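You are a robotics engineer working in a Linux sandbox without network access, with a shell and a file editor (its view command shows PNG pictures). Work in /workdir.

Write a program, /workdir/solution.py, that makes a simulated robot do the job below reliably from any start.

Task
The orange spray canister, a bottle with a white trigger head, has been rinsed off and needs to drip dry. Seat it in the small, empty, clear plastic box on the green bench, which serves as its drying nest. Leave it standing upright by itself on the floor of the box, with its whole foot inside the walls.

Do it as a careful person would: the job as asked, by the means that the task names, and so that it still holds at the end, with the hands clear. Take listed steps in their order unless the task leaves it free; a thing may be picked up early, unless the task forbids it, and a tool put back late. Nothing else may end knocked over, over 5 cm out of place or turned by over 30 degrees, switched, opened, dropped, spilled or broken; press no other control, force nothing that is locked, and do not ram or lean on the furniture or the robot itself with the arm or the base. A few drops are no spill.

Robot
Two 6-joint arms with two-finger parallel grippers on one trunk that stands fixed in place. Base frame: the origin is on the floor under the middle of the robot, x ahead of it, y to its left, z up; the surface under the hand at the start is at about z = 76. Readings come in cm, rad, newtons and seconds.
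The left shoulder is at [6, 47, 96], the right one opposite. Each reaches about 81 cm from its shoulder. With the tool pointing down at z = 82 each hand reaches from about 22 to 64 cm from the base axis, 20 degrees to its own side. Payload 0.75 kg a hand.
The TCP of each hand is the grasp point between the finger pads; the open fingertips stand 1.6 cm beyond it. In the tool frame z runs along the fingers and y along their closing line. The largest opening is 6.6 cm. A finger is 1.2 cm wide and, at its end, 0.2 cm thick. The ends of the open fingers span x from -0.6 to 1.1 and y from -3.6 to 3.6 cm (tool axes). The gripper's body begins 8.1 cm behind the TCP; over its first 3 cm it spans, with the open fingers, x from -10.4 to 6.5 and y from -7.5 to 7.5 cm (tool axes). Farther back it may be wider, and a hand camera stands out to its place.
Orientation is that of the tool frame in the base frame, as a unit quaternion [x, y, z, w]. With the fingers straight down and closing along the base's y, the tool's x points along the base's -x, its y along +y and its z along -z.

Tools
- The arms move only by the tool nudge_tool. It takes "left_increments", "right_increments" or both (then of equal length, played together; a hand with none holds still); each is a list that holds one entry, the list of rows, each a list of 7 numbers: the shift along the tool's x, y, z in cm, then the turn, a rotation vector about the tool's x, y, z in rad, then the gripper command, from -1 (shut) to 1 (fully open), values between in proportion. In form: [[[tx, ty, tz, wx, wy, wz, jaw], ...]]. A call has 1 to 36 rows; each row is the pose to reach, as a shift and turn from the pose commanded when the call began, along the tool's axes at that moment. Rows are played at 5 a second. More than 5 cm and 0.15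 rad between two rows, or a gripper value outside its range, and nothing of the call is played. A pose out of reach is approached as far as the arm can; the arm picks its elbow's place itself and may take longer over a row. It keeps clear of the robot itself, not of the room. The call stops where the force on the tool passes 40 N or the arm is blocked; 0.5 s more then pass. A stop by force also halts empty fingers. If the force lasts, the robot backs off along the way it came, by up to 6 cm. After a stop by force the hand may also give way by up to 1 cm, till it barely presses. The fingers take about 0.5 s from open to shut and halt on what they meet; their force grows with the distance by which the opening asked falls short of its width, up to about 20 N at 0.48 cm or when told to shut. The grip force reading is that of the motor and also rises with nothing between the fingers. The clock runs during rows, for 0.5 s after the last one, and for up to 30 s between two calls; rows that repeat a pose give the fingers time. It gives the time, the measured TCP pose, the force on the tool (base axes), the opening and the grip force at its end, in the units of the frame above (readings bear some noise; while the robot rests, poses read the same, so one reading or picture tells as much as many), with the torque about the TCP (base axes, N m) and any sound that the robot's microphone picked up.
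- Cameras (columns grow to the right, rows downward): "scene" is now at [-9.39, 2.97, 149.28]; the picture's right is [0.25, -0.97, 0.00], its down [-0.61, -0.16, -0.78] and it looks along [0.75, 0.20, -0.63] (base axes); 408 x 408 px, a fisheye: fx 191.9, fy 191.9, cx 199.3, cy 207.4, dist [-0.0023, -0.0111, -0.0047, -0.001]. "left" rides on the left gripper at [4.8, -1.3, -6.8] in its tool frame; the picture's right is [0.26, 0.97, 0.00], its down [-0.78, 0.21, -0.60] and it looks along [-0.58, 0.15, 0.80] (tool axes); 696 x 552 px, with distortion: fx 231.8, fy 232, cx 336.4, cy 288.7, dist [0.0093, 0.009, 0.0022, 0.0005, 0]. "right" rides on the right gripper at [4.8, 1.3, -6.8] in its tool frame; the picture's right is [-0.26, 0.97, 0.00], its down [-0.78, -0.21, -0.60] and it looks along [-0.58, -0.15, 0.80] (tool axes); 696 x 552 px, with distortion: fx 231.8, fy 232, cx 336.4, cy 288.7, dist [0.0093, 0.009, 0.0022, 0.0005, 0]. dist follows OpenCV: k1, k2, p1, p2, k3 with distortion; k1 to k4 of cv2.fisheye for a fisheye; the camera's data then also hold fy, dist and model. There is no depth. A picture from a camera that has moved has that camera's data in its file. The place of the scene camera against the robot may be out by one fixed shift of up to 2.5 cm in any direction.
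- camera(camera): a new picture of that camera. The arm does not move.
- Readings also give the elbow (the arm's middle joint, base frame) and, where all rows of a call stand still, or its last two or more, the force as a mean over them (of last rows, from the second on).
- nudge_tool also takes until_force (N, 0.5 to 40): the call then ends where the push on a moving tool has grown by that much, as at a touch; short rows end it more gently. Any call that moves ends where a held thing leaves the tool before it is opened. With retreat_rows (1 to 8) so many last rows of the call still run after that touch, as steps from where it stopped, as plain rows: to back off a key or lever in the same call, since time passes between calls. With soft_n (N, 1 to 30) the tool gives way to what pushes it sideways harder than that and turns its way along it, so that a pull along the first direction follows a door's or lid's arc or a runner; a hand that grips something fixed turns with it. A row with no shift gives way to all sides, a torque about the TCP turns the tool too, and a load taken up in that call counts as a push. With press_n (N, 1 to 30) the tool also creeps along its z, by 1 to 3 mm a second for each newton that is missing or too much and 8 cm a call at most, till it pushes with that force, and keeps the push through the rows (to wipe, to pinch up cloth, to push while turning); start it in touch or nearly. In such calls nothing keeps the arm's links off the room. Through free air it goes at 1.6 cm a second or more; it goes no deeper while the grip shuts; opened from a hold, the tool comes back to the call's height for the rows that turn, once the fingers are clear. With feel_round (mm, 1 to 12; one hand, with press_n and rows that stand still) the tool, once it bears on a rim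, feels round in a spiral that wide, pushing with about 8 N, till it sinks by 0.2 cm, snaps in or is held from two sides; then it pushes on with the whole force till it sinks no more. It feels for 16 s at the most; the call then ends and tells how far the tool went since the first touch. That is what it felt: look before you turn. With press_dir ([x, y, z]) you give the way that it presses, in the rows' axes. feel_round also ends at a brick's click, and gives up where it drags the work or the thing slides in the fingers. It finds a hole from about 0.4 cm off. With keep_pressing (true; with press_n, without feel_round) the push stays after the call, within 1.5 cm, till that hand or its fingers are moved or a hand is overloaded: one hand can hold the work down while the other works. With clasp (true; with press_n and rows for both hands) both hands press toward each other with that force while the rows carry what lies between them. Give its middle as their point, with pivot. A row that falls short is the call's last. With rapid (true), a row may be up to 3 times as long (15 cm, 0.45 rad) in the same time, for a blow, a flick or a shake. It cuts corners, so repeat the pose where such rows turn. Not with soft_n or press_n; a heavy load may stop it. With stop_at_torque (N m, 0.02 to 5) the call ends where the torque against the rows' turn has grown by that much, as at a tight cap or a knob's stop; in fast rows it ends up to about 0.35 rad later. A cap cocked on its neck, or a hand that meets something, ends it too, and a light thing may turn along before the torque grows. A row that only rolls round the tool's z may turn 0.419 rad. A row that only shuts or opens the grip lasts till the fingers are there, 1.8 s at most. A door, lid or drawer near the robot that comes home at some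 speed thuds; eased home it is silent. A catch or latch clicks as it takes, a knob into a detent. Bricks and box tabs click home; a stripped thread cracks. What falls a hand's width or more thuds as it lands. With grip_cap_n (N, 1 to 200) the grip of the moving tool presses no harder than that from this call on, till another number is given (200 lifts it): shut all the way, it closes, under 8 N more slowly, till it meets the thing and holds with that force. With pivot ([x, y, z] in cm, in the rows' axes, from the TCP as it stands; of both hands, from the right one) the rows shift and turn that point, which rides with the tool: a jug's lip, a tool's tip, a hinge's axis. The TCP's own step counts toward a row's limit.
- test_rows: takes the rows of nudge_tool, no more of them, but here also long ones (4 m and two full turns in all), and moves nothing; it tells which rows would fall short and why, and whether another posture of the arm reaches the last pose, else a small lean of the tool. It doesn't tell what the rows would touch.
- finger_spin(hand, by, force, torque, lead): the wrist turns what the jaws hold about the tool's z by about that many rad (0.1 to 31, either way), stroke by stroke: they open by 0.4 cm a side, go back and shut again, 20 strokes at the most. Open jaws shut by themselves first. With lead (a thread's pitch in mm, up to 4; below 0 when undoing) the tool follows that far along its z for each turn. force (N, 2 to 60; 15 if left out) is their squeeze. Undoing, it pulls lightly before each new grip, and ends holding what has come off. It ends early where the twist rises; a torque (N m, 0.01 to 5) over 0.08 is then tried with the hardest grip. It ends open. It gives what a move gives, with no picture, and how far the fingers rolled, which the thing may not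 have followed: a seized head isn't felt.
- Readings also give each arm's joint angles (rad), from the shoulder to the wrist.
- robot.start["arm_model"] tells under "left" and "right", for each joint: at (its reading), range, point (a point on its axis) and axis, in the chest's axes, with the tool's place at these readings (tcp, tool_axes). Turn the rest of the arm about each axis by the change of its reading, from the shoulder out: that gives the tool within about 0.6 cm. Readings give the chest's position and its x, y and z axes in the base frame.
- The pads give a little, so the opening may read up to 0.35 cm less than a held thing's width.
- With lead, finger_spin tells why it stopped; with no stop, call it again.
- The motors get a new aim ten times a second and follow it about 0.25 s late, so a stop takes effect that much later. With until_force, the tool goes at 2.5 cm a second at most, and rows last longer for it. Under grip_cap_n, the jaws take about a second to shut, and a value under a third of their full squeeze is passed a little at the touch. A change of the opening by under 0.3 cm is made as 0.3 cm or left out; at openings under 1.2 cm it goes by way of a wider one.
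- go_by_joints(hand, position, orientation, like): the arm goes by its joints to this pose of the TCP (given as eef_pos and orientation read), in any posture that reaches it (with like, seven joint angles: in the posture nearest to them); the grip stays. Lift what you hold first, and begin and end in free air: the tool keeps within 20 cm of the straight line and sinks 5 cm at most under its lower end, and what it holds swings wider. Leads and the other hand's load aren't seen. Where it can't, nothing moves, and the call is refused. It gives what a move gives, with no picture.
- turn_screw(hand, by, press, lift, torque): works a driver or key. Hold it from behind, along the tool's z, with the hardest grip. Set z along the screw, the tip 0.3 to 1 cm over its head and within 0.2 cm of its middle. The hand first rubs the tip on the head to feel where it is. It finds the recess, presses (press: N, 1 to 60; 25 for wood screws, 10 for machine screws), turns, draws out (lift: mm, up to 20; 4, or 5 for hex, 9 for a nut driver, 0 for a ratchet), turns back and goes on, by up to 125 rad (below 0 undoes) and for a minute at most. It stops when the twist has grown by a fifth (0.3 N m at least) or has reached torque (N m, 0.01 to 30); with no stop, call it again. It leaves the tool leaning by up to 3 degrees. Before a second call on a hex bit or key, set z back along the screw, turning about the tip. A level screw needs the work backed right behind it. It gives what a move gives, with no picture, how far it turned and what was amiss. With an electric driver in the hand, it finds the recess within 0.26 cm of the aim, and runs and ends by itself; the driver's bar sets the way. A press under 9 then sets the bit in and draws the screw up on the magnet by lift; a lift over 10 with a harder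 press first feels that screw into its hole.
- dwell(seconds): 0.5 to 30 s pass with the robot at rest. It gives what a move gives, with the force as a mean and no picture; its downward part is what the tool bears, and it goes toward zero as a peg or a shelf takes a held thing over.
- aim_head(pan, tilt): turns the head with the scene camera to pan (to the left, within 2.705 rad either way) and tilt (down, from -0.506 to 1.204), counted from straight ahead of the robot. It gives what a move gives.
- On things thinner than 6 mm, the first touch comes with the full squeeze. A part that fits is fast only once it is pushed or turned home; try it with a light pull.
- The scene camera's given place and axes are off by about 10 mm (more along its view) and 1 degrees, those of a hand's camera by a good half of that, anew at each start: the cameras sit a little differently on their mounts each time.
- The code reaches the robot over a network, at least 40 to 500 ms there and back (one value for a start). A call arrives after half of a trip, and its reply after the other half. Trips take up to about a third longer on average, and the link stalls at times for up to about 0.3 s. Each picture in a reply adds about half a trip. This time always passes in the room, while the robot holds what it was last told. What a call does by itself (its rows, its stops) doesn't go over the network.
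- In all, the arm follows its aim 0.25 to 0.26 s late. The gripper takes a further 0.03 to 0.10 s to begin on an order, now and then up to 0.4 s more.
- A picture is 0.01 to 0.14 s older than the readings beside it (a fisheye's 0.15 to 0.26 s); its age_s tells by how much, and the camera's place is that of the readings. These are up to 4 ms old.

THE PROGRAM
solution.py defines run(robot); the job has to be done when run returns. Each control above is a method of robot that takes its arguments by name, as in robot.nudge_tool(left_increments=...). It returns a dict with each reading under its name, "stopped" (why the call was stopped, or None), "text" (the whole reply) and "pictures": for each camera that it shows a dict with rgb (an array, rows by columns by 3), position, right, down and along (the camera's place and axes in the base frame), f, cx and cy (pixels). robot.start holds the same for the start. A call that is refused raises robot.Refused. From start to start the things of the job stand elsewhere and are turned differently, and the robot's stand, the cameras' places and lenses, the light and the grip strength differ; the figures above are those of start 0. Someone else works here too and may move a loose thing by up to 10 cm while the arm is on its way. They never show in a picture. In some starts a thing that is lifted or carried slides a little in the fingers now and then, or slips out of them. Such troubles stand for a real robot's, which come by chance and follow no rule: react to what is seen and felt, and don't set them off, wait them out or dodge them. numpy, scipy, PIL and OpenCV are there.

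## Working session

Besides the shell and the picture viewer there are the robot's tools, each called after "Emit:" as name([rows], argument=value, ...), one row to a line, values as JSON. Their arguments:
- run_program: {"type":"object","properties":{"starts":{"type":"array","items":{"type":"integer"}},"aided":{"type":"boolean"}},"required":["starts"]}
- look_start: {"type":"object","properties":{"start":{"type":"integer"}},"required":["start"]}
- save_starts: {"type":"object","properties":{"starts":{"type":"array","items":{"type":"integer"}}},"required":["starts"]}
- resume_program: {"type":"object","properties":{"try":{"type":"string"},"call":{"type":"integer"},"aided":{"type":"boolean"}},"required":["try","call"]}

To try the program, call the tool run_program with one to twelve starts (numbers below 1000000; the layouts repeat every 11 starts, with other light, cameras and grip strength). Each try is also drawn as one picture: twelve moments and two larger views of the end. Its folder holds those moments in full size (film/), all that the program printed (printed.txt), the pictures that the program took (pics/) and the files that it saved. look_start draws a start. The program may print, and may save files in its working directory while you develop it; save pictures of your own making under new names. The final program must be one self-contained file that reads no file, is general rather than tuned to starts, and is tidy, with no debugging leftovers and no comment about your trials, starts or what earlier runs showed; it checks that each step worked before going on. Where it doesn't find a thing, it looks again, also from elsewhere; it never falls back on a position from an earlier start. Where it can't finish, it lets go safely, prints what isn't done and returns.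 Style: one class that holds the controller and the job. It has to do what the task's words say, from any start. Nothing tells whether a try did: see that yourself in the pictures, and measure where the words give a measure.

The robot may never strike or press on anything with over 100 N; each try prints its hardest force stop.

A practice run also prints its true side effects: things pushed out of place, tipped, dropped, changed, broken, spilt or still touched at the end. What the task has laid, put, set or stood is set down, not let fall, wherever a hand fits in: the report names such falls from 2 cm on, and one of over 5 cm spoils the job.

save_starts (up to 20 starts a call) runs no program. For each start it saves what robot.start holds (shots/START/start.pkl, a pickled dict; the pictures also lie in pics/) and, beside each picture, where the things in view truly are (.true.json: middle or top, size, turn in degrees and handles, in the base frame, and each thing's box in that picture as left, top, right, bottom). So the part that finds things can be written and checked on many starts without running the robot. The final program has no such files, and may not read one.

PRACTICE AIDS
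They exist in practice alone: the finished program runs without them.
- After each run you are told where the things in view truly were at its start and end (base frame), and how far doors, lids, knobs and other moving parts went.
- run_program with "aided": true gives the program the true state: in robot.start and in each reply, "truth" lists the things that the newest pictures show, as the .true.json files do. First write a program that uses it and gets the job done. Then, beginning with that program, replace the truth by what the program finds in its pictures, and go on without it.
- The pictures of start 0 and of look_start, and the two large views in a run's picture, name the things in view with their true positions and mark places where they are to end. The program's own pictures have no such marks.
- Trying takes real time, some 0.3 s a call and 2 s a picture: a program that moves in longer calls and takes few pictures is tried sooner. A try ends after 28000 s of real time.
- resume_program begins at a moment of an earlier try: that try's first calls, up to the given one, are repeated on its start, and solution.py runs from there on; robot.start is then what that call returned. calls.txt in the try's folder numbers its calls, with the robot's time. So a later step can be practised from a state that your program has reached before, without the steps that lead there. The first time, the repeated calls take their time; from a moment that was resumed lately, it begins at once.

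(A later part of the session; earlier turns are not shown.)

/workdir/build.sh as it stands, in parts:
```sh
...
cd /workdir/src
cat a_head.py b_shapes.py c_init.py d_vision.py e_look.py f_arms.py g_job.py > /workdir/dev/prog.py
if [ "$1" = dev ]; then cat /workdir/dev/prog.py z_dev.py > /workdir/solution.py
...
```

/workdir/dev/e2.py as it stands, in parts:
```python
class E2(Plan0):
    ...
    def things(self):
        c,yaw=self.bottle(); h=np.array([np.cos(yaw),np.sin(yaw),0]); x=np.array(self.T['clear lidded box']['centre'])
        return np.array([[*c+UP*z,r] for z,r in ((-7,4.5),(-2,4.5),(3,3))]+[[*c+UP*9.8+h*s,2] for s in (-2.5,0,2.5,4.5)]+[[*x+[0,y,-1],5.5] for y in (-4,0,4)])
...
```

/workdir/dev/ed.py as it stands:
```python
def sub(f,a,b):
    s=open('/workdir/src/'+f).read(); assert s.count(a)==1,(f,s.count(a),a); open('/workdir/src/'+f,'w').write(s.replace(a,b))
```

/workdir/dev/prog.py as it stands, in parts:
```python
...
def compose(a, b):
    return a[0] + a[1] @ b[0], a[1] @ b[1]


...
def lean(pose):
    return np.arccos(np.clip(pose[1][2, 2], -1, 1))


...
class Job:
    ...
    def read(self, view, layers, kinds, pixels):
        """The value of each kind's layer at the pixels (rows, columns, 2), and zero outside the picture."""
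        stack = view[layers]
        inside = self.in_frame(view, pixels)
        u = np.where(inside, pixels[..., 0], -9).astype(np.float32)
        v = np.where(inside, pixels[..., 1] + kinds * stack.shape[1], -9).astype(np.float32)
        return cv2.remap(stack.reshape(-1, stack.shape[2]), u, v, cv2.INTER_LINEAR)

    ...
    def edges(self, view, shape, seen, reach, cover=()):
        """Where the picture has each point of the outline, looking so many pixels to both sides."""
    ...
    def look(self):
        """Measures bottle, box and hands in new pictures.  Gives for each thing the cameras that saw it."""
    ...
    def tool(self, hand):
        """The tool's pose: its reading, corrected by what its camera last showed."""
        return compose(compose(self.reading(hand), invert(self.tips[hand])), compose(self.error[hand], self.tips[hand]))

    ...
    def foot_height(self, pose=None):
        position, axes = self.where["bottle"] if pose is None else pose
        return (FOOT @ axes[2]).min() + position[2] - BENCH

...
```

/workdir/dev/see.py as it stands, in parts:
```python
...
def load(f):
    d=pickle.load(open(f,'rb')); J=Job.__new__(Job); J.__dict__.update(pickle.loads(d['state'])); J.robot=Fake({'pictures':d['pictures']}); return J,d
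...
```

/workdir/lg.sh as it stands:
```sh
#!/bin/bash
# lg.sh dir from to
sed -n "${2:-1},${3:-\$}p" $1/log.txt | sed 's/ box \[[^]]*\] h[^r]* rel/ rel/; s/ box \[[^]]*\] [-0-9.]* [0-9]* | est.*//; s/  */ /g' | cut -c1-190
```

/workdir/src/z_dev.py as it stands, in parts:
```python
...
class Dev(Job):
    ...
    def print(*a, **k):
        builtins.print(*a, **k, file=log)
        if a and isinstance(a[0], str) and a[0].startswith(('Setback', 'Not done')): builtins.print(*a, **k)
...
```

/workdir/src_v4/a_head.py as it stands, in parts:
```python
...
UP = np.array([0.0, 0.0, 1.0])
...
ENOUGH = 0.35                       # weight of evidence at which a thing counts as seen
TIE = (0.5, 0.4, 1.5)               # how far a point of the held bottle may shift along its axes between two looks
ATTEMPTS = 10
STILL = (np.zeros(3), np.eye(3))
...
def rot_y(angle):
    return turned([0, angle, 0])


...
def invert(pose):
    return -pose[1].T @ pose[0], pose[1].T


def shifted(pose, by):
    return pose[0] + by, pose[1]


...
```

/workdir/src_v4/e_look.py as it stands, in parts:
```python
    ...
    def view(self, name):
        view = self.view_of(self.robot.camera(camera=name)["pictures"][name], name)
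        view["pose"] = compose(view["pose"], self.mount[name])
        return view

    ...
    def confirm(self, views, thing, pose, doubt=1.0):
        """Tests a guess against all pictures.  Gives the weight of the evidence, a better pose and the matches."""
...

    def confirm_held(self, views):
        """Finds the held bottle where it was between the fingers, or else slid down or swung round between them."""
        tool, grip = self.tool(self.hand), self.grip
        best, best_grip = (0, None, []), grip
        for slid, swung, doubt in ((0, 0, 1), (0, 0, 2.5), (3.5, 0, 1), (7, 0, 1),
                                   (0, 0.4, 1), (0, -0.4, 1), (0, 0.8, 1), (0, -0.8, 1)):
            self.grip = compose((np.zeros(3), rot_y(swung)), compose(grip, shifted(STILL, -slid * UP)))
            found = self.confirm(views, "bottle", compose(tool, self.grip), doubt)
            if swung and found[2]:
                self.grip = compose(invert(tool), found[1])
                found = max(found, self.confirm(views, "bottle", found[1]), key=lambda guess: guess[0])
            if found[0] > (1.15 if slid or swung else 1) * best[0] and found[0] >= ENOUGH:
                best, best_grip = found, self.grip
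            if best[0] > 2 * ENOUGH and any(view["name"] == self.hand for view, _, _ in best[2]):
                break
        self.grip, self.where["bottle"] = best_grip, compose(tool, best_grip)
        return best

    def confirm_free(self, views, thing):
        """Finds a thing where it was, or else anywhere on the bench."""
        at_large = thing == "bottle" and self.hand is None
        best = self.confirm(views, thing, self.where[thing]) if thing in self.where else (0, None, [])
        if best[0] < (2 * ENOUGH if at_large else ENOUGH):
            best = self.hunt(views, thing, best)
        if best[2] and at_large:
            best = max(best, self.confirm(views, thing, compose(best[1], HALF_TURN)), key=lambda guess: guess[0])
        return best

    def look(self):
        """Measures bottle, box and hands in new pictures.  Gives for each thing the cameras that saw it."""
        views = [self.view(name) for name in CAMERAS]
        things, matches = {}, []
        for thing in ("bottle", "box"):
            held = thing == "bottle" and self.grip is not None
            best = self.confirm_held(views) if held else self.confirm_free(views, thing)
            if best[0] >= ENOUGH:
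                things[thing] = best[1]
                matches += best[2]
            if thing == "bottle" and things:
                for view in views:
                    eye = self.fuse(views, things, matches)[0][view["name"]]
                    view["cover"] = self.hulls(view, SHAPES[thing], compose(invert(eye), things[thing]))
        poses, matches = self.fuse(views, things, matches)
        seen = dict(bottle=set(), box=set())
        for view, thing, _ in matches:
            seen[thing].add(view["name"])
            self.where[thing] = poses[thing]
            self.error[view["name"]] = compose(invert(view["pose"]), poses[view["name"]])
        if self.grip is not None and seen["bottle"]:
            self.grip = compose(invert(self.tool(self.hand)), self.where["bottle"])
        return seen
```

```bash
cd /workdir; ./lg.sh runs/026_start206 | grep -v '^ TRUE' | sed -n 18,140p
```

```text
L3 #24 1.3s bot/l:0.68(196) bot/r:0.60(114) box/r:0.76(58) box/s:0.75(81)
 bottle [30.26 32.39 76. ] h-133 l0.3 rel [32.33 2.81 -0.01] h138 l0.5 tcp [ 4. 0.2 15.95] z [-0.94 0. -0.33]
 #25 l 3 t=36.3 [29.92 32.09 90.42] F[ 3. -13. -6.] w=6.59 g=0.1 
L4 #28 1.2s bot/l:0.59(160) bot/r:0.58(97) box/r:0.76(59) box/s:0.73(79)
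 bottle [30.3 32.35 76.01] h-135 l1.1 rel [32.23 2.94 -0.01] h135 l0.8 tcp [ 0.52 0.1 14.63] z [-0.94 -0.01 -0.35]
 #29 l 7 t=40.5 [29.97 32.21 90.42] F[ 1. -4. 1.] w=2.94 g=26.7 
 #30 l 4 t=42.5 [29.6 32.41 92.91] F[ 1. -2. -14.] w=3.16 g=27.3 
L5 #33 10.5s box/r:0.73(56) box/s:0.73(79)
 bottle [29.98 32.81 78.5 ] h-135 l1.0 rel [32.44 4.36 2.5 ] h136 l0.7 tcp [ 0.4 0.05 14.63] z [-0.94 -0.01 -0.35]
 #34 l 1 t=54.5 [29.61 32.26 93.03] F[ 2. -4. -12.] w=3.16 g=27.1 
L6 #37 11.5s box/r:0.74(57) box/s:0.74(80)
 bottle [30.05 32.56 78.62] h-135 l0.6 rel [32.12 3.97 2.63] h136 l0.3 tcp [ 0.4 0.05 14.63] z [-0.94 -0.01 -0.35]
 #38 r J t=68.1 [36.2 2.32 94.88] F[-7. -8. -4.] w=6.59 g=0.1 
 #39 l 1 t=69.0 [29.6 32.19 93.12] F[ 2. -2. -10.] w=3.16 g=27.3 
L7 #42 11.2s box/r:0.68(74) box/s:0.74(80)
 bottle [30.05 32.41 78.71] h-135 l0.5 rel [32.88 4.56 2.69] h136 l0.2 tcp [ 0.4 0.05 14.63] z [-0.94 -0.01 -0.35]
 #43 r J t=82.2 [36.02 2.91 91.05] F[2. 2. 6.] w=6.59 g=0.1 
 #44 l 1 t=83.1 [29.61 32.19 93.19] F[ 0. -2. -9.] w=3.13 g=26.8 
L8 #47 12.8s box/r:0.61(30) box/s:0.73(79)
 bottle [30.09 32.35 78.78] h-135 l0.5 rel [32.59 4.13 2.77] h136 l0.4 tcp [ 0.4 0.05 14.63] z [-0.94 -0.01 -0.35]
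Setback: the held bottle or the box under it isn't to be seen
L9 #50 12.2s box/r:0.63(31) box/s:0.73(79)
 bottle [30.09 32.35 78.78] h-135 l0.5 rel [32.54 4.12 2.77] h136 l0.4 tcp [ 0.4 0.05 14.63] z [-0.94 -0.01 -0.35]
 #51 l 1 t=110.3 [29.63 32.2 93.28] F[-0. -2. -8.] w=3.13 g=27.6 
L10 #54 11.2s bot/l:0.45(90) bot/r:0.55(95) box/r:0.64(35) box/s:0.74(80)
 bottle [28.87 34.35 76.71] h-136 l7.8 rel [34.19 4.14 0.68] h135 l7.6 tcp [ 0.33 0.01 16.89] z [-0.93 0.02 -0.35]
 #55 l 3 t=123.4 [30.19 33.91 95.54] F[ 3. -13. -9.] w=3.13 g=26.4 
L11 #58 14.2s bot/l:0.47(98) bot/r:0.54(90) box/r:0.64(33) box/s:0.73(79)
 bottle [30.66 34.54 78.66] h-136 l1.7 rel [34.7 2.62 2.54] h134 l1.6 tcp [ 0.24 -0.04 16.89] z [-0.93 0.05 -0.37]
 #59 l 6 t=140.2 [30.25 34.03 93.02] F[ 1. -4. 2.] w=3.13 g=26.6 
L12 #62 14.5s bot/l:0.42(89) bot/r:0.57(88) box/r:0.62(34) box/s:0.72(78)
 bottle [30.79 33.96 76.15] h-135 l1.1 rel [33.96 2.36 0.09] h135 l1.5 tcp [ 0.11 -0.03 16.92] z [-0.92 0.05 -0.38]
 #63 l 1 t=156.2 [30.14 34.16 92.77] F[-1. 1. 1.] w=3.13 g=26.8 
 #64 l 7 t=158.7 [30.14 34.17 92.75] F[-2. 5. 1.] w=6.59 g=0.0 
 #65 l 12 t=161.8 [ 23.99 28.61 102.48] F[ 1. 2. -9.] w=6.59 g=0.1 
L13 #68 2.2s bot/l:0.87(122) bot/r:0.67(146) box/r:0.62(34) box/s:0.73(79)
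 bottle [30.76 34.45 76. ] h-132 l0.4 rel [34.2 2.45 -0.05] h139 l0.8 
PLAN left cost 0.83 grasp [ 0.2 -0. 14.73] [-0.98 0. -0.17] x [ 0.17 -0. -0.98] goal [32.86 19.23 76. ] h180 l0.0 5.8s
 #69 r J t=171.4 [36.04 -0.14 90.59] F[11. 13. -6.] w=6.59 g=0.0 
 #70 l J t=172.6 [23.97 27.44 99.21] F[-0. 13. -0.] w=6.59 g=0.0 
L14 #73 2.0s bot/l:0.80(132) bot/r:0.70(144) bot/s:0.61(50) box/r:0.76(63) box/s:0.74(80)
 bottle [30.88 34.46 75.99] h-133 l0.2 rel [34.52 2.44 -0.01] h137 l0.5 
 #74 l 5 t=177.0 [23.83 26.63 92.58] F[ 2. -3. 4.] w=6.59 g=0.0 
L15 #77 1.8s bot/l:0.76(147) bot/r:0.71(146) bot/s:0.68(58) box/r:0.77(64) box/s:0.74(80)
 bottle [30.73 34.49 75.92] h-134 l0.7 rel [34.5 2.59 -0.13] h137 l0.3 
 #78 l 5 t=181.2 [27.64 31.08 90.68] F[ 1. -8. 2.] w=6.59 g=0.1 
L16 #81 1.3s bot/l:0.68(172) bot/r:0.64(121) bot/s:0.51(33) box/r:0.73(61) box/s:0.73(79)
 bottle [30.79 34.49 75.93] h-134 l0.5 rel [34.52 2.56 -0.13] h136 l0.1 tcp [ 4.5 0.18 15. ] z [-0.99 0. -0.16]
 #82 l 3 t=184.5 [30.41 34.4 89.99] F[ 4. -12. -9.] w=6.59 g=0.1 
 #83 l 1 t=185.4 [30.6 34.5 90.37] F[ 1. -4. -9.] w=6.59 g=0.1 
L17 #86 1.2s bot/l:0.61(164) bot/r:0.58(104) box/r:0.77(64) box/s:0.72(78)
 bottle [30.69 34.52 75.99] h-133 l0.3 rel [34.47 2.49 -0.07] h137 l0.3 tcp [-0. 0.14 14.63] z [-0.99 0. -0.16]
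 #87 l 7 t=189.7 [30.6 34.52 90.39] F[ 0. -4. -1.] w=2.73 g=26.6 
 #88 l 4 t=191.1 [30.54 34.51 92.9 ] F[ 2. -2. -16.] w=2.73 g=27.0 
L18 #91 11.3s bot/l:0.56(148) bot/r:0.56(105) box/r:0.74(62) box/s:0.74(80)
 bottle [30.33 34.41 78.17] h-132 l1.7 rel [34.57 2.73 2.07] h139 l1.3 tcp [-0.01 -0.08 14.7 ] z [-0.99 0.01 -0.16]
 #92 l 17 t=207.2 [32.72 19.24 93.38] F[ 0. -12. -13.] w=2.73 g=26.4 
L19 #95 14.2s bot/l:0.55(125) bot/r:0.57(179) bot/s:0.43(34) box/r:0.74(62) box/s:0.71(77)
 bottle [33.16 19.3 78.81] h-179 l0.6 rel [19.27 0.11 2.82] h92 l0.9 tcp [ 0.08 -0. 14.58] z [-0.98 0.02 -0.17]
 #96 l 6 t=223.8 [32.79 19.19 90.74] F[ 0. -2. 2.] w=2.73 g=27.1 
L20 #99 12.3s bot/l:0.52(115) bot/r:0.61(176) bot/s:0.37(26) box/r:0.74(62) box/s:0.70(76)
 bottle [33.2 18.83 76.25] h180 l1.9 rel [18.75 -0.1 0.22] h90 l2.2 tcp [ 0.02 -0. 14.57] z [-0.98 0.02 -0.18]
 #100 l 1 t=237.5 [32.76 19.39 90.45] F[-0. 2. 5.] w=2.73 g=25.9 
 #101 l 7 t=240.2 [32.76 19.3 90.44] F[ 0. -0. 2.] w=6.59 g=0.1 
 #102 l 12 t=243.3 [23.98 19.61 98.13] F[ 2. 3. -9.] w=6.59 g=0.2 
L21 #105 2.0s bot/l:0.73(122) bot/r:0.66(196) bot/s:0.64(62) box/r:0.75(61) box/s:0.73(79)
 bottle [32.82 19.33 75.97] h-179 l0.7 rel [19.12 0. -0.1 ] h91 l0.4 
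PLAN left cost 0.69 grasp [ 0.2 -0. 14.73] [-0.98 0. -0.17] x [ 0.17 -0. -0.98] goal [32.88 0.21 76.4 ] h90 l0.0 0.2s
 #106 r J t=247.5 [ 36.22 -19.14 91.65] F[13. 5. -7.] w=6.59 g=0.0 
 #107 l J t=248.8 [ 24.09 22.24 107.68] F[ -1. -10. -1.] w=6.59 g=0.0 
 #108 l J t=250.6 [11.37 15.37 95.28] F[-0. 2. -7.] w=6.59 g=0.1 
 #109 l J t=252.3 [ 2.94 5.95 103.02] F[ 0. 1. -6.] w=6.59 g=0.1 
 #110 l J t=254.1 [ 13.99 6.28 112.39] F[ 2. 2. -9.] w=6.59 g=0.0 
 #111 l J t=255.8 [ 23.22 22.28 108.5 ] F[ 3. 1. -10.] w=6.59 g=0.0 
 #112 l J t=257.2 [22.9 19.32 99.21] F[ 2. 13. 1.] w=6.59 g=0.1 
L22 #115 2.0s bot/l:0.73(118) bot/r:0.47(96) bot/s:0.65(64) box/r:0.81(92) box/s:0.72(78)
 bottle [32.76 19.36 76. ] h-180 l1.1 rel [19.29 0.06 -0.01] h91 l0.9 
 #116 l 5 t=261.5 [22.8 18.81 92.69] F[-1. -1. 5.] w=6.59 g=0.1 
L23 #119 1.9s bot/l:0.75(141) bot/r:0.46(93) bot/s:0.70(72) box/r:0.81(91) box/s:0.72(78)
 bottle [33.18 19.35 75.94] h-179 l0.6 rel [19.29 0.03 -0.07] h91 l0.5 
 #120 l 5 t=265.8 [28.61 19.09 90.92] F[-2. -0. 5.] w=6.59 g=0.2 
L24 #123 1.0s bot/l:0.68(171) bot/r:0.49(98) bot/s:0.72(66) box/r:0.81(91) box/s:0.73(79)
 bottle [33.12 19.5 75.97] h-179 l1.3 rel [19.51 0.03 -0.04] h92 l1.2 tcp [ 4.47 -0.06 15.09] z [-0.98 0.01 -0.17]
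 #124 l 3 t=268.8 [32.84 19.49 90.3 ] F[-6. 11. 7.] w=6.59 g=0.1 
 #125 l 1 t=269.7 [33.04 19.13 90.42] F[-1. 11. 5.] w=6.59 g=0.1 
L25 #128 1.1s bot/l:0.52(125) bot/r:0.43(86) bot/s:0.57(43) box/r:0.81(91) box/s:0.72(78)
 bottle [32.95 19.51 75.97] h180 l1.5 rel [19.45 0.07 -0.05] h90 l1.3 tcp [ 0. 0. 14.61] z [-0.99 -0.04 -0.16]
 #129 l 7 t=273.8 [33.08 19. 90.44] F[-2. 8. 2.] w=2.73 g=26.4 
 #130 l 4 t=275.2 [32.98 19.24 92.24] F[ 3. -9. -15.] w=2.65 g=23.9 
 #131 l 2 t=276.3 [32.95 19.26 93.38] F[ 4. -14. -15.] w=2.65 g=24.5 
L26 #134 11.4s bot/l:0.49(117) bot/r:0.55(122) bot/s:0.41(30) box/r:0.83(110) box/s:0.74(80)
 bottle [33.5 18.94 78.94] h-179 l2.3 rel [18.85 -0.34 2.93] h91 l2.5 tcp [-0.13 0. 14.63] z [-0.98 0. -0.18]
 #135 l 5 t=290.1 [33.25 19.22 98.21] F[ -2. 1. -17.] w=2.65 g=23.3 
L27 #138 11.6s bot/l:0.46(118) bot/r:0.60(144) bot/s:0.42(36) box/r:0.84(111) box/s:0.77(83)
 bottle [33.45 19.37 83.81] h-178 l0.9 rel [19.16 -0.14 7.84] h93 l1.0 tcp [-0.09 0.02 14.55] z [-0.98 0.01 -0.19]
 #139 l 17 t=306.3 [32.58 0.25 98.93] F[-13. 10. -3.] w=2.46 g=26.1 
 #140 l 1 t=307.2 [33.06 0.32 98.53] F[-10. 9. -1.] w=2.46 g=26.7 
L28 #143 12.5s bot/r:0.61(174) bot/s:0.44(66) box/r:0.80(90) box/s:0.77(67)
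 bottle [33.39 1.63 83.48] h87 l4.5 rel [1.87 0.07 7.58] h-1 l4.4 tcp [-0.41 0.49 15.27] z [-0.99 -0.01 -0.12]
 #144 l 1 t=321.1 [33.4 -0.43 99.57] F[-1. 2. 0.] w=2.46 g=26.6 
 #145 l 1 t=322.0 [33.11 -0.54 99.41] F[ 3. -2. 3.] w=2.46 g=26.0 
L29 #148 12.2s bot/l:0.36(76) bot/r:0.67(157) bot/s:0.46(69) box/r:0.81(87) box/s:0.77(67)
 bottle [33.52 -0.01 84.22] h88 l0.9 rel [-0.02 -0.01 8.23] h-0 l0.9 tcp [-0.36 0.11 15.28] z [-0.99 -0.04 -0.1 ]
 #149 l 6 t=336.6 [32.74 -0.33 94.74] F[ 1. -4. 1.] w=2.46 g=26.6 
L30 #152 12.1s bot/l:0.39(83) bot/r:0.64(165) bot/s:0.46(69) box/r:0.81(88) box/s:0.74(61)
 bottle [33.19 -0.2 79.68] h88 l0.8 rel [-0.2 0.4 3.69] h0 l0.8 tcp [-0.24 0.12 15.15] z [-0.99 -0.07 -0.1 ]
 #153 l 7 t=351.4 [32.71 -0.19 91.42] F[-4. 4. 7.] w=2.46 g=26.6 
L31 #156 1.5s bot/l:0.41(91) bot/r:0.69(132) bot/s:0.50(71) box/r:0.83(87) box/s:0.70(52)
 bottle [33.25 -0.08 76.46] h88 l1.2 rel [-0.06 0.44 0.46] h0 l1.2 tcp [-0.25 0.13 15.18] z [-0.99 -0.08 -0.08]
 #157 l 1 t=354.4 [32.71 -0.21 91.4 ] F[-0. 1. 7.] w=2.46 g=26.5 
 #158 l 7 t=356.9 [32.58 -0.15 90.95] F[-2. 0. 4.] w=6.56 g=0.0 
 #159 l 12 t=360.0 [32.16 8.89 97.32] F[ 0. -0. -9.] w=6.56 g=0.0 
L32 #162 1.9s bot/l:0.73(137) bot/r:0.65(129) bot/s:0.57(85) box/r:0.81(85) box/s:0.73(60)
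 bottle [32.81 -0.08 76.36] h89 l0.5 rel [-0.19 0.47 0.36] h1 l0.5 
 #163 l 7 t=364.7 [ 32.48 8.68 107.13] F[-0. 2. -9.] w=6.56 g=0.1 
The bottle stands upright in the box.
```

```bash
cd /workdir/dev; cat see.py; cat one.py; ls ../runs/026_start206 ../runs/026_start204; python3 see.py ../runs/026_start206 5 8
```

```text
from off import *
import sys
def load(f):
    d=pickle.load(open(f,'rb')); J=Job.__new__(Job); J.__dict__.update(pickle.loads(d['state'])); J.robot=Fake({'pictures':d['pictures']}); return J,d
if __name__=='__main__':
    items=[]
    for k in sys.argv[2:]:
        J,d=load(f'{sys.argv[1]}/look_{int(k):02d}.pkl'); print(J.look())
        for n in CAMERAS:
            v=J.view(n); eye=invert(compose(v['pose'],J.error[n]))
            items.append((f'{k} {n}',draw(J,v,{t:compose(eye,p) for t,p in J.where.items()})))
    mont(items,size=(500,397))
from see import *
for a in sys.argv[2:]:
    J,D=load(f'{sys.argv[1]}/look_{int(a):02d}.pkl'); last=[None]; fuse=J.fuse
    def spy(*a,**k):
        o=fuse(*a,**k); last[0]=o[1]; return o
    J.fuse=spy; t=time.process_time(); J.look(); b=D['truth']['g']
    print(a,f'{time.process_time()-t:.1f}s foot {J.foot_height()+76:.1f} true {b["foot_top_z"][0]} lean {np.degrees(lean(J.where["bottle"])):.0f}/{b["tilt"]}', invert(J.grip)[0] if J.grip is not None else '',' '.join(f"{th[:3]}/{v['name'][0]}:{q['share']:.2f}({q['count']})" for v,th,q in last[0]))
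../runs/026_start204:
calls.txt
film
film.png
log.txt
look_00.pkl
look_01.pkl
look_02.pkl
look_03.pkl
look_04.pkl
look_05.pkl
look_06.pkl
look_07.pkl
look_08.pkl
look_09.pkl
look_10.pkl
look_11.pkl
look_12.pkl
look_13.pkl
look_14.pkl
look_15.pkl
look_16.pkl
look_17.pkl
look_18.pkl
pics
printed.txt
solution.py

../runs/026_start206:
calls.txt
film
film.png
log.txt
look_00.pkl
look_01.pkl
look_02.pkl
look_03.pkl
look_04.pkl
look_05.pkl
look_06.pkl
look_07.pkl
look_08.pkl
look_09.pkl
look_10.pkl
look_11.pkl
look_12.pkl
look_13.pkl
look_14.pkl
look_15.pkl
look_16.pkl
look_17.pkl
look_18.pkl
look_19.pkl
look_20.pkl
look_21.pkl
look_22.pkl
look_23.pkl
look_24.pkl
look_25.pkl
look_26.pkl
look_27.pkl
look_28.pkl
look_29.pkl
look_30.pkl
look_31.pkl
look_32.pkl
pics
printed.txt
solution.py
{'bottle': set(), 'box': {'right', 'scene'}}
{'bottle': set(), 'box': {'right', 'scene'}}
```

View /workdir/pics/m.png

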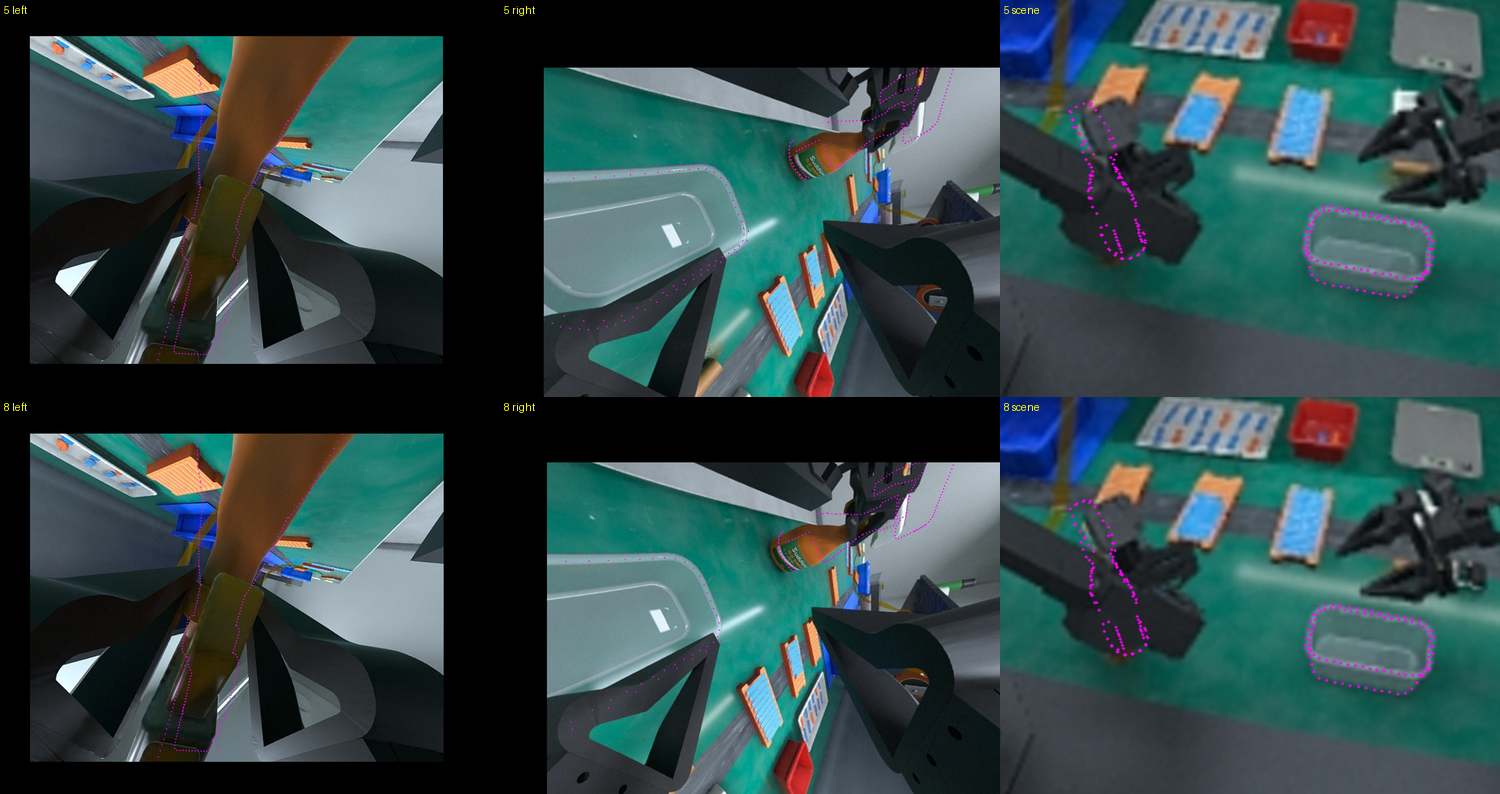

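```bash
cd /workdir/dev; cat > hyp.py <<'E'
from see import *
for a in sys.argv[2:]:
    J,D=load(f'{sys.argv[1]}/look_{int(a):02d}.pkl'); conf=J.confirm; b=D['truth']['g']; print('L',a,b['centre'],b['tilt'],b['foot_top_z'])
    def spy(views,thing,pose,doubt=1.0):
        t=time.process_time(); o=conf(views,thing,pose,doubt)
        if thing=='bottle': print(f'   {time.process_time()-t:.1f}s w={o[0]:.2f} foot {J.foot_height(o[1])+76:.1f} lean {np.degrees(lean(o[1])):.0f}',' '.join(f"{v['name'][0]}:{q['share']:.2f}({q['count']})" for v,th,q in o[2]))
        return o
    J.confirm=spy; J.look()
E
python3 hyp.py ../runs/026_start206 5 6 8 18 28 29; python3 hyp.py ../runs/026_start204 14 16
```

```text
L 5 [28.8, 32.8, 87.5] 10 [75.7, 99.4]
   1.3s w=0.26 foot 77.5 lean 10 r:0.56(93)
   1.1s w=0.26 foot 77.5 lean 10 r:0.56(93)
   1.1s w=0.25 foot 74.5 lean 7 r:0.55(90)
   1.2s w=0.26 foot 71.5 lean 3 r:0.56(92)
   1.2s w=0.00 foot 77.8 lean 24 
   1.2s w=0.22 foot 77.5 lean 15 r:0.52(82)
   1.3s w=0.22 foot 76.9 lean 12 l:0.27(54) r:0.52(82)
   1.0s w=0.00 foot 79.7 lean 47 
   1.2s w=0.00 foot 80.2 lean 46 
L 6 [28.9, 32.6, 87.7] 10 [75.8, 99.5]
   1.2s w=0.25 foot 77.6 lean 10 r:0.55(91)
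   1.1s w=0.25 foot 77.6 lean 10 r:0.55(91)
   1.3s w=0.21 foot 74.7 lean 6 r:0.51(79)
   1.0s w=0.25 foot 71.7 lean 3 r:0.55(89)
   1.2s w=0.00 foot 77.9 lean 24 
   1.2s w=0.20 foot 77.6 lean 15 r:0.50(82)
   1.2s w=0.19 foot 77.1 lean 12 r:0.49(79)
   0.9s w=0.00 foot 79.9 lean 47 
   1.2s w=0.00 foot 80.3 lean 45 
L 8 [28.9, 32.5, 87.8] 9 [76.0, 99.7]
   1.2s w=0.24 foot 77.8 lean 9 r:0.54(94)
   1.2s w=0.25 foot 77.8 lean 9 r:0.55(94)
   1.2s w=0.22 foot 74.8 lean 6 r:0.52(90)
   1.1s w=0.25 foot 71.9 lean 2 r:0.55(95)
   1.0s w=0.00 foot 78.1 lean 24 
   1.0s w=0.22 foot 77.7 lean 15 r:0.52(88)
   1.0s w=0.23 foot 77.3 lean 12 r:0.53(90)
   0.9s w=0.00 foot 80.1 lean 47 
   1.0s w=0.00 foot 80.5 lean 45 
L 18 [30.0, 33.9, 89.8] 1 [78.5, 101.1]
   1.0s w=0.56 foot 78.2 lean 2 l:0.55(147) r:0.56(105)
   1.0s w=0.56 foot 78.2 lean 2 l:0.55(148) r:0.56(105)
   1.0s w=0.56 foot 77.4 lean 3 l:0.56(148) r:0.56(105)
   0.9s w=0.29 foot 71.5 lean 6 r:0.57(103)
   1.0s w=0.37 foot 78.4 lean 10 l:0.33(72) r:0.61(108)
   1.0s w=0.29 foot 78.4 lean 7 r:0.56(108)
   1.0s w=0.29 foot 77.9 lean 8 r:0.57(108)
   1.0s w=0.30 foot 77.9 lean 3 l:0.34(76) r:0.54(96)
   1.6s w=0.00 foot 80.1 lean 48 
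   1.2s w=0.00 foot 79.8 lean 45 
L 28 [33.1, 1.9, 95.0] 4 [83.4, 106.6]
   1.4s w=0.33 foot 83.1 lean 5 r:0.60(172) s:0.33(46)
   1.5s w=0.28 foot 83.1 lean 5 r:0.60(171)
   1.5s w=0.46 foot 81.1 lean 3 r:0.61(173) s:0.45(69)
   1.4s w=0.39 foot 78.9 lean 3 r:0.58(173) s:0.42(61)
   1.4s w=0.28 foot 84.1 lean 20 r:0.61(148)
   1.2s w=0.36 foot 84.5 lean 9 r:0.61(174) s:0.38(56)
   1.5s w=0.09 foot 83.1 lean 19 r:0.39(89)
   1.1s w=0.18 foot 82.2 lean 12 r:0.49(112)
   1.3s w=0.13 foot 85.8 lean 43 r:0.43(104)
   1.4s w=0.15 foot 85.5 lean 38 r:0.47(117) s:0.25(36)
   1.5s w=0.00 foot 84.9 lean 43 r:0.24(62)
   1.5s w=0.00 foot 84.1 lean 41 r:0.28(70)
L 29 [33.1, 0.8, 95.6] 1 [84.2, 106.9]
   1.5s w=0.55 foot 84.0 lean 1 l:0.35(74) r:0.64(158) s:0.46(71)
   1.5s w=0.50 foot 83.8 lean 1 r:0.65(158) s:0.46(71)
   1.5s w=0.44 foot 81.5 lean 2 r:0.61(155) s:0.44(68)
   1.3s w=0.47 foot 79.4 lean 3 r:0.62(156) s:0.46(69)
   1.4s w=0.22 foot 84.0 lean 22 r:0.52(129)
   1.5s w=0.34 foot 84.6 lean 5 r:0.63(157) s:0.37(55)
   1.5s w=0.21 foot 83.3 lean 21 r:0.50(108)
   1.6s w=0.50 foot 82.5 lean 3 r:0.65(154) s:0.45(69)
   1.3s w=0.12 foot 86.2 lean 42 r:0.42(104)
   1.2s w=0.15 foot 86.1 lean 38 r:0.45(115)
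   1.5s w=0.00 foot 85.1 lean 44 r:0.29(70)
   1.6s w=0.00 foot 84.4 lean 41 r:0.29(68)
L 14 [33.2, -3.6, 94.8] 4 [83.2, 106.3]
   1.5s w=0.51 foot 83.1 lean 5 r:0.63(165) s:0.49(68)
   1.3s w=0.51 foot 83.1 lean 5 r:0.62(161) s:0.49(69)
   1.3s w=0.57 foot 81.0 lean 4 r:0.64(169) s:0.49(68)
   1.4s w=0.42 foot 78.6 lean 4 r:0.57(161) s:0.41(58)
   1.4s w=0.28 foot 83.6 lean 21 r:0.58(139)
   1.4s w=0.48 foot 83.9 lean 7 r:0.62(167) s:0.45(64)
   1.5s w=0.08 foot 83.2 lean 21 r:0.38(81)
   1.3s w=0.19 foot 82.2 lean 15 r:0.49(101)
   1.5s w=0.08 foot 85.3 lean 45 r:0.38(91)
   1.5s w=0.07 foot 85.1 lean 45 r:0.37(87)
   1.2s w=0.00 foot 85.1 lean 44 
L 16 [32.9, -4.1, 91.0] 0 [79.7, 102.2]
   1.5s w=0.63 foot 79.5 lean 2 l:0.42(96) r:0.64(175) s:0.47(66)
   1.6s w=0.62 foot 79.5 lean 2 l:0.42(96) r:0.64(175) s:0.46(65)
   1.4s w=0.66 foot 79.0 lean 2 l:0.42(96) r:0.65(176) s:0.50(71)
   1.4s w=0.44 foot 74.4 lean 4 r:0.60(132) s:0.43(60)
   1.5s w=0.25 foot 79.9 lean 18 r:0.58(137)
   1.4s w=0.48 foot 80.5 lean 3 r:0.65(176) s:0.43(59)
   1.4s w=0.43 foot 78.1 lean 5 r:0.64(171) s:0.39(53)
   1.5s w=0.52 foot 78.3 lean 3 r:0.65(177) s:0.48(67)
   1.3s w=0.00 foot 81.5 lean 48 
   1.4s w=0.06 foot 80.4 lean 43 r:0.35(73)
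   1.5s w=0.18 foot 79.0 lean 36 r:0.48(105) s:0.21(22)
```

```bash
cd /workdir/dev; nproc; free -g | head -2; for r in ../runs/0*; do n=$(ls $r/look_*.pkl 2>/dev/null | wc -l); [ $n -gt 0 ] && echo -n "$(basename $r):$n "; done; echo; ls *.py; du -sh ../runs
```

```text
2
               total        used        free      shared  buff/cache   available
Mem:               3           0           3           0           0           3
008_start0:11 008_start2:12 008_start3:55 008_start4:20 008_start6:11 008_start7:12 008_start8:21 008_start9:12 009_start23:20 009_start25:20 009_start27:14 009_start3:20 009_start30:20 009_start32:19 010_start8:22 011_start16:11 012_start33:11 012_start34:19 012_start35:11 012_start36:19 012_start37:19 012_start38:14 012_start39:11 012_start40:12 012_start41:27 012_start42:38 012_start43:19 013_start16:12 013_start41:21 013_start42:13 013_start44:11 013_start48:13 013_start52:20 013_start54:11 013_start55:11 013_start59:12 013_start63:20 013_start65:12 013_start8:22 014_start66:13 014_start68:14 014_start70:14 014_start72:14 014_start73:14 014_start75:15 015_start77:14 015_start79:11 015_start82:12 015_start84:12 017_start100:7 017_start110:12 017_start113:12 017_start118:19 018_start100:5 018_start113:11 018_start118:15 018_start75:56 019_start100:2 019_start16:2 019_start75:2 020_start0:31 020_start1:25 020_start2:46 020_start3:39 020_start4:35 020_start5:24 021_start0:12 021_start2:12 021_start3:53 021_start4:53 022_start0:67 022_start3:12 022_start4:57 022_start5:71 023_start4:12 026_start204:19 026_start206:33 
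base.py
cal.py
cam.py
core.py
e1.py
e2.py
ed.py
ends.py
final_v016.py
final_v024.py
fr.py
head.py
hyp.py
kin.py
model.py
mont.py
moved.py
off.py
one.py
plan0.py
prog.py
prog_base.py
rect.py
rep.py
rp.py
see.py
shapes.py
t0.py
t1.py
t10.py
t11.py
t12.py
t13.py
t14.py
t15.py
t16.py
t17.py
t18.py
t2.py
t3.py
t4.py
t5.py
t6.py
t7.py
t8.py
t9.py
v.py
vision.py
vt.py
9.0G	../runs
```

```bash
cd /workdir/dev; cat > idx.py <<'E'
from see import *
out=[]
for f in sorted(glob.glob('../runs/0*/look_*.pkl')):
    try:
        d=pickle.load(open(f,'rb')); s=pickle.loads(d['state'])
        if s.get('grip') is None or 'g' not in d['truth']: continue
        J,_=load(f); b=d['truth']['g']; exp=compose(J.tool(J.hand),J.grip)
        out.append((f,round(J.foot_height(exp)+76-b['foot_top_z'][0],1),b['tilt'],round(np.degrees(lean(exp)))))
    except Exception as e: print(f,repr(e)[:60])
pickle.dump(out,open('held.pkl','wb')); print(len(out))
print([ (o[0][8:].replace('_start','.').replace('/look_',':')[:-4],)+tuple(map(float,o[1:])) for o in out if abs(o[1])>1.5 or abs(o[2]-o[3])>7])
E
python3 idx.py | tail -12 | cut -c1-6000
```

```text
680
[('008.8:16', 0.3, 12.0, 1.0), ('010.8:06', 1.1, 13.0, 30.0), ('012.41:05', 1.7, 1.0, 1.0), ('012.42:17', 3.0, 0.0, 0.0), ('012.42:32', 1.7, 2.0, 1.0), ('013.54:05', 1.9, 4.0, 0.0), ('014.75:08', 3.3, 1.0, 2.0), ('018.100:33', 2.3, 4.0, 0.0), ('018.75:122', 5.9, 4.0, 0.0), ('018.75:123', 6.0, 5.0, 1.0), ('018.75:124', 6.0, 5.0, 1.0), ('018.75:125', 6.0, 6.0, 1.0), ('018.75:126', 5.0, 6.0, 6.0), ('018.75:127', 5.2, 6.0, 6.0), ('018.75:24', 3.0, 2.0, 0.0), ('018.75:25', 3.1, 3.0, 0.0), ('018.75:37', 8.1, 1.0, 0.0), ('018.75:38', 8.2, 1.0, 1.0), ('018.75:39', 8.3, 1.0, 1.0), ('018.75:40', 8.4, 2.0, 2.0), ('018.75:41', 8.3, 2.0, 2.0), ('018.75:42', 8.3,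 2.0, 2.0), ('018.75:43', 8.4, 2.0, 2.0), ('018.75:44', 8.4, 3.0, 2.0), ('018.75:45', 8.4, 3.0, 2.0), ('018.75:46', 8.5, 3.0, 2.0), ('018.75:47', 8.4, 3.0, 2.0), ('018.75:48', 8.5, 3.0, 2.0), ('018.75:49', 8.5, 3.0, 2.0), ('018.75:50', 8.5, 3.0, 2.0), ('018.75:51', 8.5, 3.0, 2.0), ('018.75:52', 8.5, 3.0, 2.0), ('018.75:53', 8.8, 6.0, 5.0), ('018.75:54', 8.7, 6.0, 4.0), ('018.75:55', 8.7, 6.0, 4.0), ('018.75:56', 8.7, 6.0, 3.0), ('018.75:57', 8.8, 6.0, 3.0), ('018.75:58', 8.6, 6.0, 3.0), ('018.75:59', 8.7, 6.0, 3.0), ('018.75:60', 8.6, 6.0, 3.0), ('018.75:61', 8.7, 6.0, 3.0), ('018.75:62', 8.6, 6.0, 3.0), ('018.75:63', 8.6, 6.0, 3.0), ('018.75:64', 8.7, 6.0, 3.0), ('018.75:65', 19.2, 95.0, 14.0), ('018.75:66', 19.2, 95.0, 14.0), ('019.100:99', 1.8, 20.0, 1.0), ('020.0:06', 5.1, 15.0, 1.0), ('020.1:07', 4.5, 1.0, 3.0), ('020.2:08', 6.8, 1.0, 0.0), ('020.2:17', 7.9, 1.0, 0.0), ('020.2:24', 8.3, 3.0, 0.0), ('020.2:31', 6.7, 1.0, 1.0), ('020.3:23', 4.2, 2.0, 0.0), ('020.3:25', 3.2, 2.0, 7.0), ('020.3:31', 2.1, 7.0, 1.0), ('020.4:08', 5.5, 2.0, 2.0), ('020.4:15', 4.6, 1.0, 2.0), ('020.4:23', 2.4, 0.0, 5.0), ('020.4:31', 5.1, 13.0, 6.0), ('021.3:07', 2.4, 37.0, 44.0), ('021.3:24', 2.6, 28.0, 39.0), ('021.3:25', -0.5, 37.0, 2.0), ('021.3:26', -0.4, 36.0, 2.0), ('021.3:27', -0.2, 34.0, 2.0), ('021.3:28', -0.1, 34.0, 2.0), ('021.3:29', -0.2, 33.0, 2.0), ('021.3:30', -0.1, 33.0, 1.0), ('021.3:31', -0.1, 33.0, 1.0), ('021.3:32', -0.0, 32.0, 1.0), ('021.3:33', -0.0, 32.0, 1.0), ('021.3:34', -0.0, 32.0, 1.0), ('021.3:35', 0.0, 32.0, 1.0), ('021.3:36', 0.0, 32.0, 1.0), ('021.3:37', 0.0, 32.0, 1.0), ('021.3:38', 0.0, 32.0, 1.0), ('021.3:39', 0.0, 32.0, 1.0), ('021.3:40', 0.0, 32.0, 1.0), ('021.3:41', 0.0, 32.0, 1.0), ('021.3:42', 0.0, 32.0, 1.0), ('021.3:43', 0.1, 32.0, 1.0), ('021.3:44',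 0.1, 32.0, 1.0), ('021.3:45', 0.1, 31.0, 1.0), ('021.3:46', 0.1, 31.0, 1.0), ('021.3:47', 0.1, 31.0, 1.0), ('021.3:48', 0.1, 31.0, 1.0), ('021.3:49', 0.1, 31.0, 1.0), ('021.3:50', 0.1, 31.0, 1.0), ('021.3:51', 0.1, 31.0, 1.0), ('021.3:52', 0.1, 31.0, 1.0), ('021.4:13', 1.2, 27.0, 2.0), ('021.4:14', 1.2, 28.0, 2.0), ('021.4:15', 1.1, 28.0, 2.0), ('021.4:16', 1.1, 28.0, 2.0), ('021.4:17', 1.1, 29.0, 2.0), ('021.4:18', 1.1, 29.0, 2.0), ('021.4:19', 1.1, 29.0, 2.0), ('021.4:20', 1.0, 29.0, 1.0), ('021.4:21', 1.0, 29.0, 1.0), ('021.4:22', 1.0, 29.0, 1.0), ('021.4:23', 1.0, 30.0, 1.0), ('021.4:24', 1.0, 30.0, 1.0), ('021.4:25', 1.0, 30.0, 1.0), ('021.4:26', 1.0, 30.0, 1.0), ('021.4:27', 1.0, 30.0, 1.0), ('021.4:28', 1.0, 30.0, 1.0), ('021.4:29', 1.0, 30.0, 1.0), ('021.4:30', 1.0, 30.0, 1.0), ('021.4:31', 0.8, 31.0, 1.0), ('021.4:32', 0.8, 31.0, 1.0), ('021.4:33', 0.8, 31.0, 1.0), ('021.4:34', 0.8, 31.0, 1.0), ('021.4:35', 0.8, 31.0, 1.0), ('021.4:36', 0.8, 31.0, 1.0), ('021.4:37', 0.8, 31.0, 1.0), ('021.4:38', 0.7, 31.0, 1.0), ('021.4:39', 0.7, 32.0, 1.0), ('021.4:40', 0.7, 32.0, 1.0), ('021.4:41', 0.7, 32.0, 1.0), ('021.4:42', 0.7, 32.0, 1.0), ('021.4:43', 0.6, 32.0, 1.0), ('021.4:44', 0.6, 32.0, 1.0), ('021.4:45', 0.6, 32.0, 1.0), ('021.4:46', 0.6, 32.0, 1.0), ('021.4:47', 0.6, 32.0, 1.0), ('021.4:48', 0.6, 32.0, 1.0), ('021.4:49', 0.6, 32.0, 1.0), ('021.4:50', 0.5, 33.0, 1.0), ('021.4:51', 0.5, 33.0, 1.0), ('021.4:52', 0.4, 33.0, 1.0), ('022.0:17', 1.8, 38.0, 44.0), ('022.0:62', 1.0, 8.0, 0.0), ('022.5:07', 1.6, 35.0, 42.0), ('022.5:19', 2.9, 17.0, 1.0), ('022.5:54', 1.6, 3.0, 0.0), ('026.204:05', 3.3, 0.0, 0.0), ('026.206:05', 2.8, 10.0, 1.0), ('026.206:06', 2.8, 10.0, 1.0), ('026.206:07', 2.8, 9.0, 1.0), ('026.206:08', 2.7, 9.0, 1.0), ('026.206:09', 2.6, 9.0, 1.0), ('026.206:10',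 2.7, 9.0, 1.0)]
```

```bash
cd /workdir/dev; cat > bench.py <<'E'
from see import *
from multiprocessing import Pool
cv2.setNumThreads(1)
H=pickle.load(open('held.pkl','rb')); rng=np.random.default_rng(1)
def tag(f): return f[8:].replace('_start','.').replace('/look_',':')[:-4]
hard=[o[0] for o in H if abs(o[1])>1.5 or abs(o[2]-o[3])>7]
skip=lambda t: (t.startswith('018.75:') and (int(t[7:]) in (65,66) or 39<int(t[7:])<64 and int(t[7:])%8)) or (t[:5] in('021.3','021.4') and int(t[6:])>13 and int(t[6:]) not in (24,25) and int(t[6:])%10)
easy=[o[0] for o in H if o[0] not in hard]
files=[f for f in hard if not skip(tag(f))]+[f for f in easy if '026_' in f]+list(rng.choice([f for f in easy if '026_' not in f],90,replace=False))
def case(f):
    J,D=load(f); t=time.process_time()
    try: s=J.look()
    except Exception as e: return tag(f),f in hard,'ERR',0,0,0,0
    b=D['truth']['g']; c=compose(J.where['bottle'],(np.array([.65,0,11.25]),np.eye(3)))[0]; x=D['truth']['c']
    xy=np.linalg.norm((c-b['centre'])[:2]-(J.where['box'][0]-x['centre'])[:2])
    return tag(f),f in hard,''.join(sorted(n[0] for n in s['bottle'])),J.foot_height()+76-b['foot_top_z'][0],np.degrees(lean(J.where['bottle']))-b['tilt'],xy,time.process_time()-t
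if __name__=='__main__':
    with Pool(2) as P: R=P.map(case,files,1)
    pickle.dump(R,open(sys.argv[1]+'.res','wb'))
    for h in (False,True):
        r=[x for x in R if x[1]==h]; a=np.abs([x[3:] for x in r if x[2] not in('','ERR')])
        print('hard' if h else 'easy',len(r),'unseen',sum(x[2]=='' for x in r),'foot,lean,xy,t mean',a.mean(0),'p95',np.percentile(a,95,0))
    print(' | '.join(f'{x[0]} {x[2] or "-"} {x[3]:.1f} {x[4]:.0f} {x[5]:.1f}' for x in R if x[2] in('','ERR') or abs(x[3])>.8 or abs(x[4])>4 or x[5]>1.2))
E
export OMP_NUM_THREADS=1 OPENBLAS_NUM_THREADS=1; time python3 bench.py base
```

```text
easy 108 unseen 2 foot,lean,xy,t mean [0.18 0.56 0.39 4.02] p95 [ 0.63  1.28  0.91 13.47]
hard 62 unseen 11 foot,lean,xy,t mean [0.44 0.75 0.32 8.41] p95 [ 1.05  1.78  0.69 15.18]
018.75:124 - 6.0 -4 0.3 | 018.75:126 - 5.0 0 0.6 | 018.75:127 s 4.4 1 0.5 | 018.75:37 - 8.1 -1 1.9 | 018.75:38 - 8.2 -0 1.8 | 018.75:39 rs 0.9 1 1.6 | 018.75:40 - 8.4 -0 1.7 | 018.75:56 - 8.7 -3 1.0 | 021.3:25 rs 1.1 2 0.2 | 021.3:30 rs 0.9 1 0.2 | 021.3:40 rs 1.0 1 0.3 | 021.3:50 rs 1.2 3 0.2 | 022.5:54 lr -0.9 2 0.8 | 026.206:05 - 2.8 -9 0.9 | 026.206:06 - 2.8 -9 1.1 | 026.206:07 - 2.8 -8 0.1 | 026.206:08 - 2.7 -8 0.4 | 026.206:09 - 2.6 -8 0.5 | 017.100:44 lrs -0.8 -2 1.0 | 008.3:32 lrs 1.0 -2 0.8 | 012.42:06 - 0.1 0 1.3 | 017.118:78 lr -0.3 1 2.7 | 008.4:07 lrs 0.5 -1 1.5 | 022.5:45 - -0.5 -1 0.6
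real	8m25.879s
user	16m31.041s
sys	0m1.136s
```

```bash
cd /workdir/dev; python3 - <<'E'
from ed import sub
import re
s=open('../src/e_look.py').read()
a=s.index('    def confirm_held'); b=s.index('    def confirm_free')
new='''    def confirm_held(self, views):
        """Finds the held bottle where it was between the fingers, or else slid down or swung round between them."""
        def close_up(guess):
            return any(view["name"] == self.hand and edges["share"] > 0.38 for view, _, edges in guess[2])

        tool, grip = self.tool(self.hand), self.grip
        best, best_grip = (0, None, []), grip
        for slid, swung in ((0, 0), (2.3, 0), (4.6, 0), (7, 0), (0, 0.4), (0, -0.4), (0, 0.8), (0, -0.8)):
            if best[0] > 1.3 * ENOUGH and (swung or close_up(best)):
                break
            self.grip = compose((np.zeros(3), rot_y(swung)), compose(grip, shifted(STILL, -slid * UP)))
            found = self.confirm(views, "bottle", compose(tool, self.grip))
            if found[2] and not close_up(found):
                self.grip = compose(invert(tool), found[1])
                found = max(found, self.confirm(views, "bottle", found[1]), key=lambda guess: guess[0])
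            if found[0] > 1.15 * best[0]:
                best, best_grip = found, self.grip
        if best[0] < FELT * ENOUGH:
            best_grip = grip
        self.grip, self.where["bottle"] = best_grip, compose(tool, best_grip)
        return best

'''
s=s[:a]+new+s[b:]
s=s.replace('''            if best[0] >= ENOUGH:
                things[thing] = best[1]''','''            if best[0] >= (FELT if held else 1) * ENOUGH:
                things[thing] = best[1]''')
open('../src/e_look.py','w').write(s)
sub('a_head.py','TIE = (0.5','FELT = 0.65                         # the part of that which is enough for a bottle that the fingers feel\nTIE = (0.5')
E
cat ed.py; cd ..; ./build.sh; cd dev; export OMP_NUM_THREADS=1 OPENBLAS_NUM_THREADS=1; time python3 bench.py v2
```

```text
def sub(f,a,b):
    s=open('/workdir/src/'+f).read(); assert s.count(a)==1,(f,s.count(a),a); open('/workdir/src/'+f,'w').write(s.replace(a,b))
easy 108 unseen 1 foot,lean,xy,t mean [0.18 0.57 0.4  2.23] p95 [0.63 1.28 0.91 8.79]
hard 62 unseen 2 foot,lean,xy,t mean [0.5  0.82 0.36 6.35] p95 [ 1.02  1.67  0.74 12.44]
018.75:37 s 0.6 1 1.8 | 018.75:38 - 8.2 -0 1.8 | 018.75:39 rs 3.4 2 1.6 | 018.75:40 - 8.4 -0 1.7 | 018.75:56 s 6.5 -1 0.5 | 021.3:25 rs 1.1 2 0.2 | 021.3:30 rs 0.9 1 0.2 | 021.3:40 lrs 0.9 0 0.3 | 021.3:50 lrs 1.0 2 0.2 | 017.100:44 lrs -0.8 -2 1.0 | 008.3:32 lrs 1.0 -2 0.9 | 017.118:78 lr -0.3 1 2.7 | 008.4:07 lrs 0.5 -1 1.5 | 022.5:45 - -0.5 -1 0.5
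real	5m35.365s
user	10m55.172s
sys	0m1.076s
```

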